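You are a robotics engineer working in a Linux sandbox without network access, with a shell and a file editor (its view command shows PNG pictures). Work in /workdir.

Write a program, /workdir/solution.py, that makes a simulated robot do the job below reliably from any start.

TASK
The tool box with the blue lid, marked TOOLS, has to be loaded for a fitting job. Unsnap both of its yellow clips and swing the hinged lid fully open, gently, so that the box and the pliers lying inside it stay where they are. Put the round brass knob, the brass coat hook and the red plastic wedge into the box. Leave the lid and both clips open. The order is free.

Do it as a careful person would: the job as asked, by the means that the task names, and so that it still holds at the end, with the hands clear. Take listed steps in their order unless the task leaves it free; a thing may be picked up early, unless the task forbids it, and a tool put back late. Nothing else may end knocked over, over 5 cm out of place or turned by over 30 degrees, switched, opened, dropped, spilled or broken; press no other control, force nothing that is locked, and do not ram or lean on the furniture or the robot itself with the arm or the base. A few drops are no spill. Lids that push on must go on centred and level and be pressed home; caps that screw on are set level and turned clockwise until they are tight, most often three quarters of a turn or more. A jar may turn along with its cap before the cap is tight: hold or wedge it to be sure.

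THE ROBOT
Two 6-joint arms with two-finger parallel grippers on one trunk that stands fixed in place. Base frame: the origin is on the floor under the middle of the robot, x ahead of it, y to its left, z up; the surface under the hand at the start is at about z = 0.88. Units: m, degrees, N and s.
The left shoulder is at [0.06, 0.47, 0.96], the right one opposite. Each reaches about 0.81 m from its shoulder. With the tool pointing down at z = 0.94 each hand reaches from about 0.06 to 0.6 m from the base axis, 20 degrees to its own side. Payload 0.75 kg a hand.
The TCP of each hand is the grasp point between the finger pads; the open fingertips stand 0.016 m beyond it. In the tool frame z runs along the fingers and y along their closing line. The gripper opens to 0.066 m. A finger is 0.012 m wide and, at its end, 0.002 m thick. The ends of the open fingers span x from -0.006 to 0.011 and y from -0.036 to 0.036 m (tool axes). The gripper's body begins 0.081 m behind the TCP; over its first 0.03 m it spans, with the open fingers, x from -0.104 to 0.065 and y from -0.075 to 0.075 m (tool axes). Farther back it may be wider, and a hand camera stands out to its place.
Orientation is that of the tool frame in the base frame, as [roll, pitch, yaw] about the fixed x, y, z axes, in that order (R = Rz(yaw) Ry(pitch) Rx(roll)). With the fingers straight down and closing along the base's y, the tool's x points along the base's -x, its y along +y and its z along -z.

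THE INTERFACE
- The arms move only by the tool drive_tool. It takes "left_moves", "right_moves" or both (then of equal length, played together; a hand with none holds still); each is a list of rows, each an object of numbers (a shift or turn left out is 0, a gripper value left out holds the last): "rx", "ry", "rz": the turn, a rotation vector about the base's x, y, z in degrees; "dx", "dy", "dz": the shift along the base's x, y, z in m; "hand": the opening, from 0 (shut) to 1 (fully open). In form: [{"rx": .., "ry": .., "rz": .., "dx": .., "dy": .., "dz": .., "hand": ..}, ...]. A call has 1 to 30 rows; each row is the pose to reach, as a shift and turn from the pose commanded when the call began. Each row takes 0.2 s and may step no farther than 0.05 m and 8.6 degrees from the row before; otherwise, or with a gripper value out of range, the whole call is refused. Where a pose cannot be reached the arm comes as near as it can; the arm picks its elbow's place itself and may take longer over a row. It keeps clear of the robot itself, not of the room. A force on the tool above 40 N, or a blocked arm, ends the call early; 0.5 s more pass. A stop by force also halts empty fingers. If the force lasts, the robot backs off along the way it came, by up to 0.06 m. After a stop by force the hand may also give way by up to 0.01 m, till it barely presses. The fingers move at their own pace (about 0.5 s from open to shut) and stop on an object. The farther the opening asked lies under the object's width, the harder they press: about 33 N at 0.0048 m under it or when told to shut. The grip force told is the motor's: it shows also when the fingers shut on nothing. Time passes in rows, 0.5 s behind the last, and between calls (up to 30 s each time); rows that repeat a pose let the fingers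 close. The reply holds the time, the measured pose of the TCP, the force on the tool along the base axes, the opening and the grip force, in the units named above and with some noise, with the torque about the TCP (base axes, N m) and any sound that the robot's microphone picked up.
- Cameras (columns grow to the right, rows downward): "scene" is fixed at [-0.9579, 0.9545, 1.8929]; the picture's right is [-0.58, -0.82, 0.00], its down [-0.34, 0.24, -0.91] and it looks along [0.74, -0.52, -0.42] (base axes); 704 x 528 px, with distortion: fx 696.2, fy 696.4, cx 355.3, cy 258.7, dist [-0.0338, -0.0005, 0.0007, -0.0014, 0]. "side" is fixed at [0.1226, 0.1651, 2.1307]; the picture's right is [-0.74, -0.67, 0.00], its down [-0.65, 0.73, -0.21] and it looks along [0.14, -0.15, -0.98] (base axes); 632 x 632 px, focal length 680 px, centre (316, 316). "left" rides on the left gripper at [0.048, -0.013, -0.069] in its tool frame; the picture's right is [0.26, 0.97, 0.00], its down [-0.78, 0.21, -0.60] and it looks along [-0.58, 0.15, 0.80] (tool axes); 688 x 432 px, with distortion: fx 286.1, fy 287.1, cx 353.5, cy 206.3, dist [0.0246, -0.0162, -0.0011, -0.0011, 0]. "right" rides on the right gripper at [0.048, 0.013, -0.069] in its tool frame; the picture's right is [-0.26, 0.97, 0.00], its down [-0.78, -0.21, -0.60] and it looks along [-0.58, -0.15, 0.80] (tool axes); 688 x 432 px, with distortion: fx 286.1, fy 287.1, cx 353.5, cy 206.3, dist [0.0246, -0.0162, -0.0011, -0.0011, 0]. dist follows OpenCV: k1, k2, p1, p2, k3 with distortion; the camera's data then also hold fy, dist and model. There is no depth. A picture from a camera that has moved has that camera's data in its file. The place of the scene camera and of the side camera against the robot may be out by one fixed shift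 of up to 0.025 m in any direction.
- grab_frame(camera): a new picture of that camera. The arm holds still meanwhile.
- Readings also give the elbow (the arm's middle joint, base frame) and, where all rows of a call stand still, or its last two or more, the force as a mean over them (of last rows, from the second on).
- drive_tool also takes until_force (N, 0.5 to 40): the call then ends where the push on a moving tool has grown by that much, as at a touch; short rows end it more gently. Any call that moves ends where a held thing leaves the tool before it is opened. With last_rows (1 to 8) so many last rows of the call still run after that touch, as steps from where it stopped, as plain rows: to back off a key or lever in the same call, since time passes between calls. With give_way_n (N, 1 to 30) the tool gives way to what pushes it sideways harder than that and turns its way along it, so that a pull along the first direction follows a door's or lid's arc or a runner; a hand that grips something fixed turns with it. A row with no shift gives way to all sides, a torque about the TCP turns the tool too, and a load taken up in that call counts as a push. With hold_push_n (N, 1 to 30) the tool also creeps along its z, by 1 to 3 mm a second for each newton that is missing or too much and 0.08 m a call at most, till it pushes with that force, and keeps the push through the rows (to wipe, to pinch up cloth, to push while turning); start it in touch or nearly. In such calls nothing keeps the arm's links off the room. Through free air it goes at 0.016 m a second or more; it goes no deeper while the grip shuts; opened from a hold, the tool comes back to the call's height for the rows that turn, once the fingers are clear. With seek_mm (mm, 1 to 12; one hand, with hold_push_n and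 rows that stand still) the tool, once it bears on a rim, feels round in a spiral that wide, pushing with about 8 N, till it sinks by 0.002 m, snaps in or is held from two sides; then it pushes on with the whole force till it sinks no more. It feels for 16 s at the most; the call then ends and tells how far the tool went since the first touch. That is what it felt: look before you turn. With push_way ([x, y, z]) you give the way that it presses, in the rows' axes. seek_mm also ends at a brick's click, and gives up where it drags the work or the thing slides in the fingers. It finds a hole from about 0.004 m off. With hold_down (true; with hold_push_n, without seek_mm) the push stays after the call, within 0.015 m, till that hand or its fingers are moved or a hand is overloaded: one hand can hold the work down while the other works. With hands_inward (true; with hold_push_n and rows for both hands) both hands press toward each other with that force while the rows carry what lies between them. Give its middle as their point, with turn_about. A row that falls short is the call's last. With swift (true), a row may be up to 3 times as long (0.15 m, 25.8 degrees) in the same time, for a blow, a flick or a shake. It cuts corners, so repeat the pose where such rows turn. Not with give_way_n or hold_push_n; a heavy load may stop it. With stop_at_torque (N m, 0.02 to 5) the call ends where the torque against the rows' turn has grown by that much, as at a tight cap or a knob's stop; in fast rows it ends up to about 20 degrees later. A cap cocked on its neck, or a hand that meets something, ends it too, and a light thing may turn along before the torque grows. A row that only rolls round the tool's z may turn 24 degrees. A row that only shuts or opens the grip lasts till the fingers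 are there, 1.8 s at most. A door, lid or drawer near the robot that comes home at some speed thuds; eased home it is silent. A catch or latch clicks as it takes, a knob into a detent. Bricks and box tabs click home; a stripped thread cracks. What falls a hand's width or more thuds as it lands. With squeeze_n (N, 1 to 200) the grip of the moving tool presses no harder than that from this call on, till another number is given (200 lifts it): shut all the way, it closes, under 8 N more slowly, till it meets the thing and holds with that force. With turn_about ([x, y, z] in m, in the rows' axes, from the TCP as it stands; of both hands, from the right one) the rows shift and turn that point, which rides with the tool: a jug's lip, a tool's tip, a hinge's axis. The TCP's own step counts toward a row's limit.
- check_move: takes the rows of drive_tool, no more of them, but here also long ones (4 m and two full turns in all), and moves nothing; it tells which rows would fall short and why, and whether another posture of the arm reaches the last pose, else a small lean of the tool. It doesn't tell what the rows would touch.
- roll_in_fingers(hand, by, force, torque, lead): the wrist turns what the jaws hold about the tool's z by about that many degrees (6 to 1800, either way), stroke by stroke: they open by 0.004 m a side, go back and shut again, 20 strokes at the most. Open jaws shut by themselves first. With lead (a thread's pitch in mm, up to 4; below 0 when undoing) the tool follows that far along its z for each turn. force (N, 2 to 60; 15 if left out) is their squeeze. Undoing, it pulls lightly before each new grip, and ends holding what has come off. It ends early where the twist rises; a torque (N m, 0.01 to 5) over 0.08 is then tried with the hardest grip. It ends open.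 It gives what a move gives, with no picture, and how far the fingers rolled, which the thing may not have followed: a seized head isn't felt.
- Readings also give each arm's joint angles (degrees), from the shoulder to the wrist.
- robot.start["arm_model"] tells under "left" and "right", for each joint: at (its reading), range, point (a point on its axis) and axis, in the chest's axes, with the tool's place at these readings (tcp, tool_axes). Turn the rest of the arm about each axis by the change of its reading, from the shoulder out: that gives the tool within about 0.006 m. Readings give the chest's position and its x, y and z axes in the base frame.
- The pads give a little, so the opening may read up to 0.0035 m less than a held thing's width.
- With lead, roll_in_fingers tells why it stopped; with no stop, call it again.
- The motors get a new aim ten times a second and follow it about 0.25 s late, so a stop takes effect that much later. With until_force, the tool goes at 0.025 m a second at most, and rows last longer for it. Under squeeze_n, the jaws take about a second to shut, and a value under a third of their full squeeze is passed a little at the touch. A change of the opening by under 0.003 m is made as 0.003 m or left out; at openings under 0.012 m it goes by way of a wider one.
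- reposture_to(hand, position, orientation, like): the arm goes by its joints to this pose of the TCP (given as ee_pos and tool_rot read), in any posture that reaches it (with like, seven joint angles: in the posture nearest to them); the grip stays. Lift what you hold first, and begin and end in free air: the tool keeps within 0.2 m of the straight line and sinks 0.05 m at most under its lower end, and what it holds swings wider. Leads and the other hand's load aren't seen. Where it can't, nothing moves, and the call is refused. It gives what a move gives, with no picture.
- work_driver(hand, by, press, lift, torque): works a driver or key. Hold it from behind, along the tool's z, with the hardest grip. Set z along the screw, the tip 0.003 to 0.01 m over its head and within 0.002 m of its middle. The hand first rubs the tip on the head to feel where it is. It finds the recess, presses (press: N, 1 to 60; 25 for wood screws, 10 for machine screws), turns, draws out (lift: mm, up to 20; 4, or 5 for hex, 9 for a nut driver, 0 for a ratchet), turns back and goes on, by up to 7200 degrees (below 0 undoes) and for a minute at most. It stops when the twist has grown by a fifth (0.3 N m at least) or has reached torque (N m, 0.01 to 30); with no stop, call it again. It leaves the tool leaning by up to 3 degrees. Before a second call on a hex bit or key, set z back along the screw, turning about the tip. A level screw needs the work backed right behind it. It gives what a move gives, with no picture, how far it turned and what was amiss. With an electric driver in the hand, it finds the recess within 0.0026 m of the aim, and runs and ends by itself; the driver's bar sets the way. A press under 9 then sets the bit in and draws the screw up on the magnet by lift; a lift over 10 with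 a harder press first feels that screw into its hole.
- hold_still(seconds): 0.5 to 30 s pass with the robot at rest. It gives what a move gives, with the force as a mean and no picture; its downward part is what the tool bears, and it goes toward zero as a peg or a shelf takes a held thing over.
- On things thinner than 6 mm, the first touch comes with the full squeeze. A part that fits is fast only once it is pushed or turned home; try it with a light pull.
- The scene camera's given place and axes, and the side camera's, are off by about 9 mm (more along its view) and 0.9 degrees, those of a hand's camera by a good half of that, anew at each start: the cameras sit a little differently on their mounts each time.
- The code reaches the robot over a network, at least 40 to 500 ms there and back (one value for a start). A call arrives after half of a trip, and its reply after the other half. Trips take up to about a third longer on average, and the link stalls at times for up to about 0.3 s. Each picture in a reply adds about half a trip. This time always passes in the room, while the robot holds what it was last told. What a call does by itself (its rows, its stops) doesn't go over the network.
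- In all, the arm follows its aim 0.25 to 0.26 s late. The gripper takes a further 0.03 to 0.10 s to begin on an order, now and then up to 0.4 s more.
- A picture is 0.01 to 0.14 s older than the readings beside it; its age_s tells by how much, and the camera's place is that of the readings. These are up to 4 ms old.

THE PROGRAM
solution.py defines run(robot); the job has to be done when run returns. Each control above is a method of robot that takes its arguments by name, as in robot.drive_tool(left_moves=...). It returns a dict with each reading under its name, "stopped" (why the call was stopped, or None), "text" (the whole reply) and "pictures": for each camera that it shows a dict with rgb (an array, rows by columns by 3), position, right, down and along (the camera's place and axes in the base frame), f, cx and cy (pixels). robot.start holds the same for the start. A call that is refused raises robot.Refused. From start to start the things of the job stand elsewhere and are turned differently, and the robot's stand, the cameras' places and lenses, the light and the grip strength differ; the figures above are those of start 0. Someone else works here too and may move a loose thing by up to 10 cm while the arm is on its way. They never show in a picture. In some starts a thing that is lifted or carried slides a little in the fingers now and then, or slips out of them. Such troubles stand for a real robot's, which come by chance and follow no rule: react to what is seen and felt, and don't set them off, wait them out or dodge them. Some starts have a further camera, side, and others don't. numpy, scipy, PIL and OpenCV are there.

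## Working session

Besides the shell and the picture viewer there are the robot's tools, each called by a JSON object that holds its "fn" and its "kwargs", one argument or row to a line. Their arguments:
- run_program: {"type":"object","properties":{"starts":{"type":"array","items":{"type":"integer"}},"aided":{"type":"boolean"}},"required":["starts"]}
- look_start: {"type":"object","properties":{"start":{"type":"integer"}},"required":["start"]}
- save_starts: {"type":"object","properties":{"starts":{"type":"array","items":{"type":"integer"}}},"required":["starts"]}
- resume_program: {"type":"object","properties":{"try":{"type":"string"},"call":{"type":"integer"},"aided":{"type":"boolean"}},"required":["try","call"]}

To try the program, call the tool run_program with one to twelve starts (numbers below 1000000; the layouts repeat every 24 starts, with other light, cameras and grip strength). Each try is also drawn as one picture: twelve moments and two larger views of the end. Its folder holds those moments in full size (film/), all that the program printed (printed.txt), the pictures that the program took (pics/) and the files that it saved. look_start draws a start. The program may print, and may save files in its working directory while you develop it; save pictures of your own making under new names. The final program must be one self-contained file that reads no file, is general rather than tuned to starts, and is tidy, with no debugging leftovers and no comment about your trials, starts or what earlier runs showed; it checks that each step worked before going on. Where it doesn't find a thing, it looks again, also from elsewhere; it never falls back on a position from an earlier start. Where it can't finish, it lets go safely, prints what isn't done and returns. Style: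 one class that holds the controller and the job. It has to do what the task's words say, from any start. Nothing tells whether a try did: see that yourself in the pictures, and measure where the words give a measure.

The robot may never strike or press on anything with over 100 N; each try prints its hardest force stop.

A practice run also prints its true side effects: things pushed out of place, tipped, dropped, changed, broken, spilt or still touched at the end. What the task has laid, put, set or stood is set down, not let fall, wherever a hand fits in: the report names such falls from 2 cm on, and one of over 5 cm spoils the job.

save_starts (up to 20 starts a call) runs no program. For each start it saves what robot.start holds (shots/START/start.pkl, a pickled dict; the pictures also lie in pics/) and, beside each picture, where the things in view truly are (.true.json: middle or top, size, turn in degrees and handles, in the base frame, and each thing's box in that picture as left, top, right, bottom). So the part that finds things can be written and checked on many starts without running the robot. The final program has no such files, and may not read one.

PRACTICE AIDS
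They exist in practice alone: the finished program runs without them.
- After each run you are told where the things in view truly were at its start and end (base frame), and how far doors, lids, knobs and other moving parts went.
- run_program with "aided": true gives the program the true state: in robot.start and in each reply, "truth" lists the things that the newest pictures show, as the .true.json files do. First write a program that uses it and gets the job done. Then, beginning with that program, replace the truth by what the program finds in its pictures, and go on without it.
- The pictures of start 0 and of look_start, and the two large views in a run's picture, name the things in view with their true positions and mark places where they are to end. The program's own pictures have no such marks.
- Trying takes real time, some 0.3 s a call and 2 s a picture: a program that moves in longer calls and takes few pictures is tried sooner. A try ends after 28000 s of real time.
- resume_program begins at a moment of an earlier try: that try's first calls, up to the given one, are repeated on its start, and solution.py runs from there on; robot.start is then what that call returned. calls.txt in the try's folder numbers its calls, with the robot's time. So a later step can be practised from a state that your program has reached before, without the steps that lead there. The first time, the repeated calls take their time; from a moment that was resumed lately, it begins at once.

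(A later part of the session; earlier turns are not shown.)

{"fn": "run_program", "kwargs": {
  "starts": [970,971,972,979,994],
  "aided": true
}}

```text
start 970: the program ran to its end; ended at 516 s after 231 calls; force stops 1, the hardest at 40 N; side effects: none; picture: runs/033_start970/film.png
truly, at the start (base frame, m): tool box left latch middle [0.386, -0.08, 1.006], turned to 0.0 degrees (shut 0.0, open 90.0); tool box right latch middle [0.386, -0.32, 1.006], turned to 0.0 degrees (shut 0.0, open 90.0); tool box lid middle [0.503, -0.2, 1.048], turned to -0.0 degrees (shut 0.0, open 100.0); cabinet knob middle [0.441, -0.534, 0.892], turned -91.0 degrees; tool box middle [0.505, -0.2, 0.96], turned -90.0 degrees; coat hook middle [0.351, 0.111, 0.887], turned 25.0 degrees; levelling wedge middle [0.592, -0.609, 0.887], turned 78.0 degrees; screw cup middle [0.465, 0.36, 0.92], turned -90.0 degrees; parts cup middle [0.42, -0.76, 0.92], turned -90.0 degrees; small angle bracket drawer middle [0.717, -0.486, 1.1], slid to 0.0 (shut 0.0, open 0.111); tiny wire connector drawer middle [0.717, 0.374, 1.202], slid to 0.0 (shut 0.0, open 0.111); tiny metric fluted dowel drawer middle [0.717, 0.374, 1.1], slid to 0.0 (shut 0.0, open 0.111); small metric wall anchor drawer middle [0.717, -0.486, 1.034], slid to -0.0 (shut 0.0, open 0.111); large angle bracket drawer middle [0.717, -0.582, 1.1], slid to 0.0 (shut 0.0, open 0.111); large inch fluted dowel drawer middle [0.717, -0.344, 1.202], slid to -0.0 (shut 0.0, open 0.111); tiny bed bolt drawer middle [0.717, -0.344, 1.1], slid to -0.0 (shut 0.0, open 0.111)
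truly, at the end (base frame, m): tool box left latch middle [0.385, -0.076, 1.0], turned to 90.0 degrees (shut 0.0, open 90.0); tool box right latch middle [0.385, -0.328, 1.0], turned to 90.0 degrees (shut 0.0, open 90.0); tool box lid middle [0.617, -0.202, 1.146], turned to 90.4 degrees (shut 0.0, open 100.0); cabinet knob middle [0.547, -0.076, 0.897], turned -84.0 degrees; tool box middle [0.504, -0.202, 0.96], turned -90.0 degrees; coat hook middle [0.484, -0.073, 0.892], turned 89.0 degrees; levelling wedge middle [0.547, -0.321, 0.892], turned 74.0 degrees; screw cup middle [0.465, 0.36, 0.92], turned -90.0 degrees; parts cup middle [0.42, -0.76, 0.92], turned -90.0 degrees; small angle bracket drawer middle [0.717, -0.486, 1.1], slid to 0.0 (shut 0.0, open 0.111); tiny wire connector drawer middle [0.717, 0.374, 1.202], slid to 0.0 (shut 0.0, open 0.111); tiny metric fluted dowel drawer middle [0.717, 0.374, 1.1], slid to 0.0 (shut 0.0, open 0.111); large angle bracket drawer middle [0.717, -0.582, 1.1], slid to 0.0 (shut 0.0, open 0.111); small metric wall anchor drawer middle [0.717, -0.486, 1.034], slid to -0.0 (shut 0.0, open 0.111); large inch fluted dowel drawer middle [0.717, -0.344, 1.202], slid to -0.0 (shut 0.0, open 0.111); tiny bed bolt drawer middle [0.717, -0.344, 1.1], slid to -0.0 (shut 0.0, open 0.111)
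truly, parts that move: tool box left latch turns from 0 (shut) to 90 (open) degrees: 0 at the start, 0 to 90 on the way, 90 at the end; tool box right latch turns from 0 (shut) to 90 (open) degrees: 0 at the start, 0 to 90 on the way, 90 at the end; tool box lid turns from 0 (shut) to 100 (open) degrees: -0 at the start, -0 to 90.4 on the way, 90.4 at the end; small angle bracket drawer slides from 0 (shut) to 111 (open) mm: 0 at the start, 0 to 0 on the way, 0 at the end; tiny wire connector drawer slides from 0 (shut) to 111 (open) mm: 0 at the start, 0 to 0 on the way, 0 at the end; tiny metric fluted dowel drawer slides from 0 (shut) to 111 (open) mm: 0 at the start, 0 to 0 on the way, 0 at the end; small metric wall anchor drawer slides from 0 (shut) to 111 (open) mm: -0 at the start, -0 to -0 on the way, -0 at the end; large angle bracket drawer slides from 0 (shut) to 111 (open) mm: 0 at the start, 0 to 0 on the way, 0 at the end
Trying again, as the coat hook was not grasped well.
Trying again, as the coat hook was not grasped well.
Trouble with the coat hook: a move was stopped in row 1 (right hand): the force on the tool passed its limit at 40 N (the readings are from after the stop); the commanded pose is now the measured one.
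The box is open and loaded.

start 971: the program ran to its end; ended at 280 s after 158 calls; force stops 0; side effects: none; picture: runs/033_start971/film.png
truly, at the start (base frame, m): tool box left latch middle [0.291, 0.021, 1.006], turned to 0.0 degrees (shut 0.0, open 90.0); tool box right latch middle [0.291, -0.219, 1.006], turned to 0.0 degrees (shut 0.0, open 90.0); tool box lid middle [0.408, -0.099, 1.048], turned to -0.0 degrees (shut 0.0, open 100.0); cabinet knob middle [0.281, -0.378, 0.892], turned -134.0 degrees; tool box middle [0.41, -0.099, 0.96], turned -90.0 degrees; coat hook middle [0.323, 0.25, 0.887], turned 140.0 degrees; levelling wedge middle [0.338, -0.505, 0.887], turned 7.0 degrees; screw cup middle [0.37, 0.461, 0.92], turned -90.0 degrees; parts cup middle [0.37, -0.61, 0.92], turned -90.0 degrees; large angle bracket middle [0.635, -0.415, 1.102], turned 9.0 degrees; large angle bracket middle [0.633, -0.451, 1.102], turned -172.0 degrees; small wire connector drawer middle [0.667, 0.428, 1.202], slid to 0.0 (shut 0.0, open 0.111); small metric fluted dowel drawer middle [0.667, 0.428, 1.1], slid to 0.0 (shut 0.0, open 0.111); tiny wire connector drawer middle [0.667, 0.524, 1.202], slid to 0.0 (shut 0.0, open 0.111); large angle bracket drawer middle [0.667, -0.432, 1.1], slid to 0.0 (shut 0.0, open 0.111); tiny metric fluted dowel drawer middle [0.667, 0.524, 1.1], slid to 0.0 (shut 0.0, open 0.111)
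truly, at the end (base frame, m): tool box left latch middle [0.29, 0.025, 1.0], turned to 90.0 degrees (shut 0.0, open 90.0); tool box right latch middle [0.291, -0.228, 1.0], turned to 90.0 degrees (shut 0.0, open 90.0); tool box lid middle [0.539, -0.101, 1.143], turned to 100.0 degrees (shut 0.0, open 100.0); cabinet knob middle [0.394, 0.03, 0.897], turned -109.0 degrees; tool box middle [0.409, -0.101, 0.96], turned -90.0 degrees; coat hook middle [0.455, 0.023, 0.892], turned 58.0 degrees; levelling wedge middle [0.45, -0.227, 0.892], turned -53.0 degrees; pliers middle [0.401, -0.102, 0.893], turned -90.0 degrees; screw cup middle [0.37, 0.461, 0.92], turned -90.0 degrees; parts cup middle [0.37, -0.61, 0.92], turned -90.0 degrees; large angle bracket middle [0.635, -0.415, 1.102], turned 9.0 degrees; large angle bracket middle [0.633, -0.451, 1.102], turned -172.0 degrees; large angle bracket drawer middle [0.667, -0.432, 1.1], slid to 0.0 (shut 0.0, open 0.111); small metric wire connector drawer middle [0.667, -0.528, 1.1], slid to 0.0 (shut 0.0, open 0.111); large metric shelf pin middle [0.618, -0.425, 0.959], turned 95.0 degrees; small wire connector drawer middle [0.667, 0.428, 1.202], slid to 0.0 (shut 0.0, open 0.111)
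truly, parts that move: tool box left latch turns from 0 (shut) to 90 (open) degrees: 0 at the start, 0 to 90 on the way, 90 at the end; tool box right latch turns from 0 (shut) to 90 (open) degrees: 0 at the start, 0 to 90 on the way, 90 at the end; tool box lid turns from 0 (shut) to 100 (open) degrees: -0 at the start, -0 to 100 on the way, 100 at the end; small wire connector drawer slides from 0 (shut) to 111 (open) mm: 0 at the start, 0 to 0 on the way, 0 at the end; small metric fluted dowel drawer slides from 0 (shut) to 111 (open) mm: 0 at the start, 0 to 0 on the way, 0 at the end; tiny wire connector drawer slides from 0 (shut) to 111 (open) mm: 0 at the start, 0 to 0 on the way, 0 at the end; large angle bracket drawer slides from 0 (shut) to 111 (open) mm: 0 at the start, 0 to 0 on the way, 0 at the end; tiny metric fluted dowel drawer slides from 0 (shut) to 111 (open) mm: 0 at the start, 0 to 0 on the way, 0 at the end
The box is open and loaded.

start 972: the program ran to its end; ended at 289 s after 152 calls; force stops 0; side effects: none; picture: runs/033_start972/film.png
truly, at the start (base frame, m): tool box left latch middle [0.291, -0.004, 1.006], turned to 0.0 degrees (shut 0.0, open 90.0); tool box right latch middle [0.291, -0.244, 1.006], turned to 0.0 degrees (shut 0.0, open 90.0); tool box lid middle [0.408, -0.124, 1.048], turned to -0.0 degrees (shut 0.0, open 100.0); cabinet knob middle [0.31, -0.404, 0.892], turned -6.0 degrees; tool box middle [0.41, -0.124, 0.96], turned -90.0 degrees; coat hook middle [0.422, 0.301, 0.887], turned 81.0 degrees; levelling wedge middle [0.396, -0.486, 0.887], turned 26.0 degrees; screw cup middle [0.37, 0.436, 0.92], turned -90.0 degrees; parts cup middle [0.37, -0.61, 0.92], turned -90.0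 degrees; medium door bumper middle [0.619, 0.316, 1.26], turned -100.0 degrees; small wire connector drawer middle [0.667, 0.428, 1.202], slid to 0.0 (shut 0.0, open 0.111); large angle bracket drawer middle [0.667, -0.432, 1.1], slid to 0.0 (shut 0.0, open 0.111); tiny wire connector drawer middle [0.667, 0.524, 1.202], slid to 0.0 (shut 0.0, open 0.111); small metric fluted dowel drawer middle [0.667, 0.428, 1.1], slid to 0.0 (shut 0.0, open 0.111); small metric wire connector drawer middle [0.667, -0.528, 1.1], slid to 0.0 (shut 0.0, open 0.111); tiny metric fluted dowel drawer middle [0.667, 0.524, 1.1], slid to 0.0 (shut 0.0, open 0.111)
truly, at the end (base frame, m): tool box left latch middle [0.285, 0.002, 1.0], turned to 90.0 degrees (shut 0.0, open 90.0); tool box right latch middle [0.287, -0.25, 1.0], turned to 90.0 degrees (shut 0.0, open 90.0); tool box lid middle [0.535, -0.122, 1.143], turned to 99.8 degrees (shut 0.0, open 100.0); cabinet knob middle [0.39, 0.017, 0.897], turned 75.0 degrees; tool box middle [0.405, -0.123, 0.96], turned -90.0 degrees; coat hook middle [0.452, -0.002, 0.892], turned 64.0 degrees; levelling wedge middle [0.369, -0.246, 0.892], turned 113.0 degrees; pliers middle [0.397, -0.124, 0.893], turned -90.0 degrees; screw cup middle [0.37, 0.436, 0.92], turned -90.0 degrees; parts cup middle [0.37, -0.61, 0.92], turned -90.0 degrees; large angle bracket drawer middle [0.667, -0.432, 1.1], slid to 0.0 (shut 0.0, open 0.111); small metric wire connector drawer middle [0.667, -0.528, 1.1], slid to 0.0 (shut 0.0, open 0.111); medium door bumper middle [0.619, 0.316, 1.26], turned -100.0 degrees; small wire connector drawer middle [0.667, 0.428, 1.202], slid to 0.0 (shut 0.0, open 0.111); tiny wire connector drawer middle [0.667,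 0.524, 1.202], slid to 0.0 (shut 0.0, open 0.111); small metric fluted dowel drawer middle [0.667, 0.428, 1.1], slid to 0.0 (shut 0.0, open 0.111)
truly, parts that move: tool box left latch turns from 0 (shut) to 90 (open) degrees: 0 at the start, 0 to 90 on the way, 90 at the end; tool box right latch turns from 0 (shut) to 90 (open) degrees: 0 at the start, 0 to 90 on the way, 90 at the end; tool box lid turns from 0 (shut) to 100 (open) degrees: -0 at the start, -0 to 99.8 on the way, 99.8 at the end; small wire connector drawer slides from 0 (shut) to 111 (open) mm: 0 at the start, 0 to 0 on the way, 0 at the end; large angle bracket drawer slides from 0 (shut) to 111 (open) mm: 0 at the start, 0 to 0 on the way, 0 at the end; tiny wire connector drawer slides from 0 (shut) to 111 (open) mm: 0 at the start, 0 to 0 on the way, 0 at the end; small metric fluted dowel drawer slides from 0 (shut) to 111 (open) mm: 0 at the start, 0 to 0 on the way, 0 at the end; small metric wire connector drawer slides from 0 (shut) to 111 (open) mm: 0 at the start, 0 to 0 on the way, 0 at the end
The box is open and loaded.

start 979: the program ran to its end; ended at 684 s after 287 calls; force stops 2, the hardest at 40 N; side effects: none; picture: runs/033_start979/film.png
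truly, at the start (base frame, m): tool box left latch middle [0.341, -0.003, 1.006], turned to 0.0 degrees (shut 0.0, open 90.0); tool box right latch middle [0.341, -0.243, 1.006], turned to 0.0 degrees (shut 0.0, open 90.0); tool box lid middle [0.458, -0.123, 1.048], turned to -0.0 degrees (shut 0.0, open 100.0); cabinet knob middle [0.35, -0.401, 0.892], turned -140.0 degrees; tool box middle [0.46, -0.123, 0.96], turned -90.0 degrees; coat hook middle [0.451, 0.165, 0.887], turned -173.0 degrees; levelling wedge middle [0.487, -0.467, 0.887], turned -132.0 degrees; screw cup middle [0.42, 0.437, 0.92], turned -90.0 degrees; parts cup middle [0.42, -0.61, 0.92], turned -90.0 degrees; small wire connector drawer middle [0.717, 0.428, 1.202], slid to 0.0 (shut 0.0, open 0.111); small metric fluted dowel drawer middle [0.717, 0.428, 1.1], slid to 0.0 (shut 0.0, open 0.111); tiny wire connector drawer middle [0.717, 0.524, 1.202], slid to 0.0 (shut 0.0, open 0.111); large angle bracket drawer middle [0.717, -0.432, 1.1], slid to 0.0 (shut 0.0, open 0.111); tiny metric fluted dowel drawer middle [0.717, 0.524, 1.1], slid to 0.0 (shut 0.0, open 0.111); small metric wire connector drawer middle [0.717, -0.528, 1.1], slid to 0.0 (shut 0.0, open 0.111); small door bumper drawer middle [0.717, 0.428, 1.268], slid to -0.0 (shut 0.0, open 0.111)
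truly, at the end (base frame, m): tool box left latch middle [0.34, 0.0, 1.0], turned to 90.0 degrees (shut 0.0, open 90.0); tool box right latch middle [0.342, -0.252, 1.0], turned to 90.0 degrees (shut 0.0, open 90.0); tool box lid middle [0.59, -0.125, 1.143], turned to 100.0 degrees (shut 0.0, open 100.0); cabinet knob middle [0.505, -0.018, 0.897], turned 177.0 degrees; tool box middle [0.46, -0.126, 0.96], turned -90.0 degrees; coat hook middle [0.456, 0.004, 0.892], turned -92.0 degrees; levelling wedge middle [0.503, -0.246, 0.892], turned 67.0 degrees; pliers middle [0.452, -0.127, 0.893], turned -90.0 degrees; screw cup middle [0.42, 0.437, 0.92], turned -90.0 degrees; parts cup middle [0.42, -0.61, 0.92], turned -90.0 degrees; small wire connector drawer middle [0.717, 0.428, 1.202], slid to 0.0 (shut 0.0, open 0.111); tiny wire connector drawer middle [0.717, 0.524, 1.202], slid to 0.0 (shut 0.0, open 0.111); small metric fluted dowel drawer middle [0.717, 0.428, 1.1], slid to 0.0 (shut 0.0, open 0.111); tiny metric fluted dowel drawer middle [0.717, 0.524, 1.1], slid to 0.0 (shut 0.0, open 0.111); large angle bracket drawer middle [0.717, -0.432, 1.1], slid to 0.0 (shut 0.0, open 0.111); small metric wire connector drawer middle [0.717, -0.528, 1.1], slid to 0.0 (shut 0.0, open 0.111)
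truly, parts that move: tool box left latch turns from 0 (shut) to 90 (open) degrees: 0 at the start, 0 to 90 on the way, 90 at the end; tool box right latch turns from 0 (shut) to 90 (open) degrees: 0 at the start, 0 to 90 on the way, 90 at the end; tool box lid turns from 0 (shut) to 100 (open) degrees: -0 at the start, -0 to 100 on the way, 100 at the end; small wire connector drawer slides from 0 (shut) to 111 (open) mm: 0 at the start, 0 to 0 on the way, 0 at the end; small metric fluted dowel drawer slides from 0 (shut) to 111 (open) mm: 0 at the start, 0 to 0 on the way, 0 at the end; tiny wire connector drawer slides from 0 (shut) to 111 (open) mm: 0 at the start, 0 to 0 on the way, 0 at the end; large angle bracket drawer slides from 0 (shut) to 111 (open) mm: 0 at the start, 0 to 0 on the way, 0 at the end; tiny metric fluted dowel drawer slides from 0 (shut) to 111 (open) mm: 0 at the start, 0 to 0 on the way, 0 at the end
Trying again, as the coat hook was not grasped well.
Trying again, as a move was stopped in row 2 (right hand): the force on the tool passed its limit at 40 N (the readings are from after the stop); the commanded pose is now the measured one.
Trying again, as a move was stopped in row 1 (right hand): the force on the tool passed its limit at 40 N (the readings are from after the stop); the commanded pose is now the measured one.
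The box is open and loaded.

start 994: the program ran to its end; ended at 558 s after 234 calls; force stops 0; side effects: none; picture: runs/033_start994/film.png
truly, at the start (base frame, m): tool box left latch middle [0.386, -0.08, 1.006], turned to 0.0 degrees (shut 0.0, open 90.0); tool box right latch middle [0.386, -0.32, 1.006], turned to 0.0 degrees (shut 0.0, open 90.0); tool box lid middle [0.503, -0.2, 1.048], turned to -0.0 degrees (shut 0.0, open 100.0); cabinet knob middle [0.441, -0.534, 0.892], turned -91.0 degrees; tool box middle [0.505, -0.2, 0.96], turned -90.0 degrees; coat hook middle [0.351, 0.111, 0.887], turned 25.0 degrees; levelling wedge middle [0.592, -0.609, 0.887], turned 78.0 degrees; screw cup middle [0.465, 0.36, 0.92], turned -90.0 degrees; parts cup middle [0.42, -0.76, 0.92], turned -90.0 degrees; large shelf pin middle [0.665, -0.346, 1.324], turned 97.0 degrees; small angle bracket drawer middle [0.717, -0.486, 1.1], slid to 0.0 (shut 0.0, open 0.111); tiny wire connector drawer middle [0.717, 0.374, 1.202], slid to 0.0 (shut 0.0, open 0.111); tiny metric fluted dowel drawer middle [0.717, 0.374, 1.1], slid to 0.0 (shut 0.0, open 0.111); small metric wall anchor drawer middle [0.717, -0.486, 1.034], slid to -0.0 (shut 0.0, open 0.111); large angle bracket drawer middle [0.717, -0.582, 1.1], slid to 0.0 (shut 0.0, open 0.111); large inch fluted dowel drawer middle [0.717, -0.344, 1.202], slid to -0.0 (shut 0.0, open 0.111)
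truly, at the end (base frame, m): tool box left latch middle [0.386, -0.075, 1.0], turned to 90.0 degrees (shut 0.0, open 90.0); tool box right latch middle [0.386, -0.327, 1.0], turned to 90.0 degrees (shut 0.0, open 90.0); tool box lid middle [0.618, -0.201, 1.146], turned to 90.2 degrees (shut 0.0, open 100.0); cabinet knob middle [0.559, -0.24, 0.897], turned -105.0 degrees; tool box middle [0.505, -0.201, 0.96], turned -90.0 degrees; coat hook middle [0.504, -0.062, 0.892], turned 90.0 degrees; levelling wedge middle [0.541, -0.321, 0.892], turned 68.0 degrees; screw cup middle [0.465, 0.36, 0.92], turned -90.0 degrees; parts cup middle [0.42, -0.76, 0.92], turned -90.0 degrees; large shelf pin middle [0.665, -0.346, 1.324], turned 97.0 degrees; small angle bracket drawer middle [0.717, -0.486, 1.1], slid to 0.0 (shut 0.0, open 0.111); small metric wall anchor drawer middle [0.717, -0.486, 1.034], slid to -0.0 (shut 0.0, open 0.111); large angle bracket drawer middle [0.717, -0.582, 1.1], slid to 0.0 (shut 0.0, open 0.111); tiny wire connector drawer middle [0.717, 0.374, 1.202], slid to 0.0 (shut 0.0, open 0.111); large inch fluted dowel drawer middle [0.717, -0.344, 1.202], slid to -0.0 (shut 0.0, open 0.111); tiny bed bolt drawer middle [0.717, -0.344, 1.1], slid to -0.0 (shut 0.0, open 0.111)
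truly, parts that move: tool box left latch turns from 0 (shut) to 90 (open) degrees: 0 at the start, 0 to 90 on the way, 90 at the end; tool box right latch turns from 0 (shut) to 90 (open) degrees: 0 at the start, 0 to 90 on the way, 90 at the end; tool box lid turns from 0 (shut) to 100 (open) degrees: -0 at the start, -0 to 90.2 on the way, 90.2 at the end; small angle bracket drawer slides from 0 (shut) to 111 (open) mm: 0 at the start, 0 to 0 on the way, 0 at the end; tiny wire connector drawer slides from 0 (shut) to 111 (open) mm: 0 at the start, 0 to 0 on the way, 0 at the end; tiny metric fluted dowel drawer slides from 0 (shut) to 111 (open) mm: 0 at the start, 0 to 0 on the way, 0 at the end; small metric wall anchor drawer slides from 0 (shut) to 111 (open) mm: -0 at the start, -0 to -0 on the way, -0 at the end; large angle bracket drawer slides from 0 (shut) to 111 (open) mm: 0 at the start, 0 to 0 on the way, 0 at the end
Trying again, as the coat hook was not grasped well.
Trying again, as the coat hook was not grasped well.
The box is open and loaded.
```

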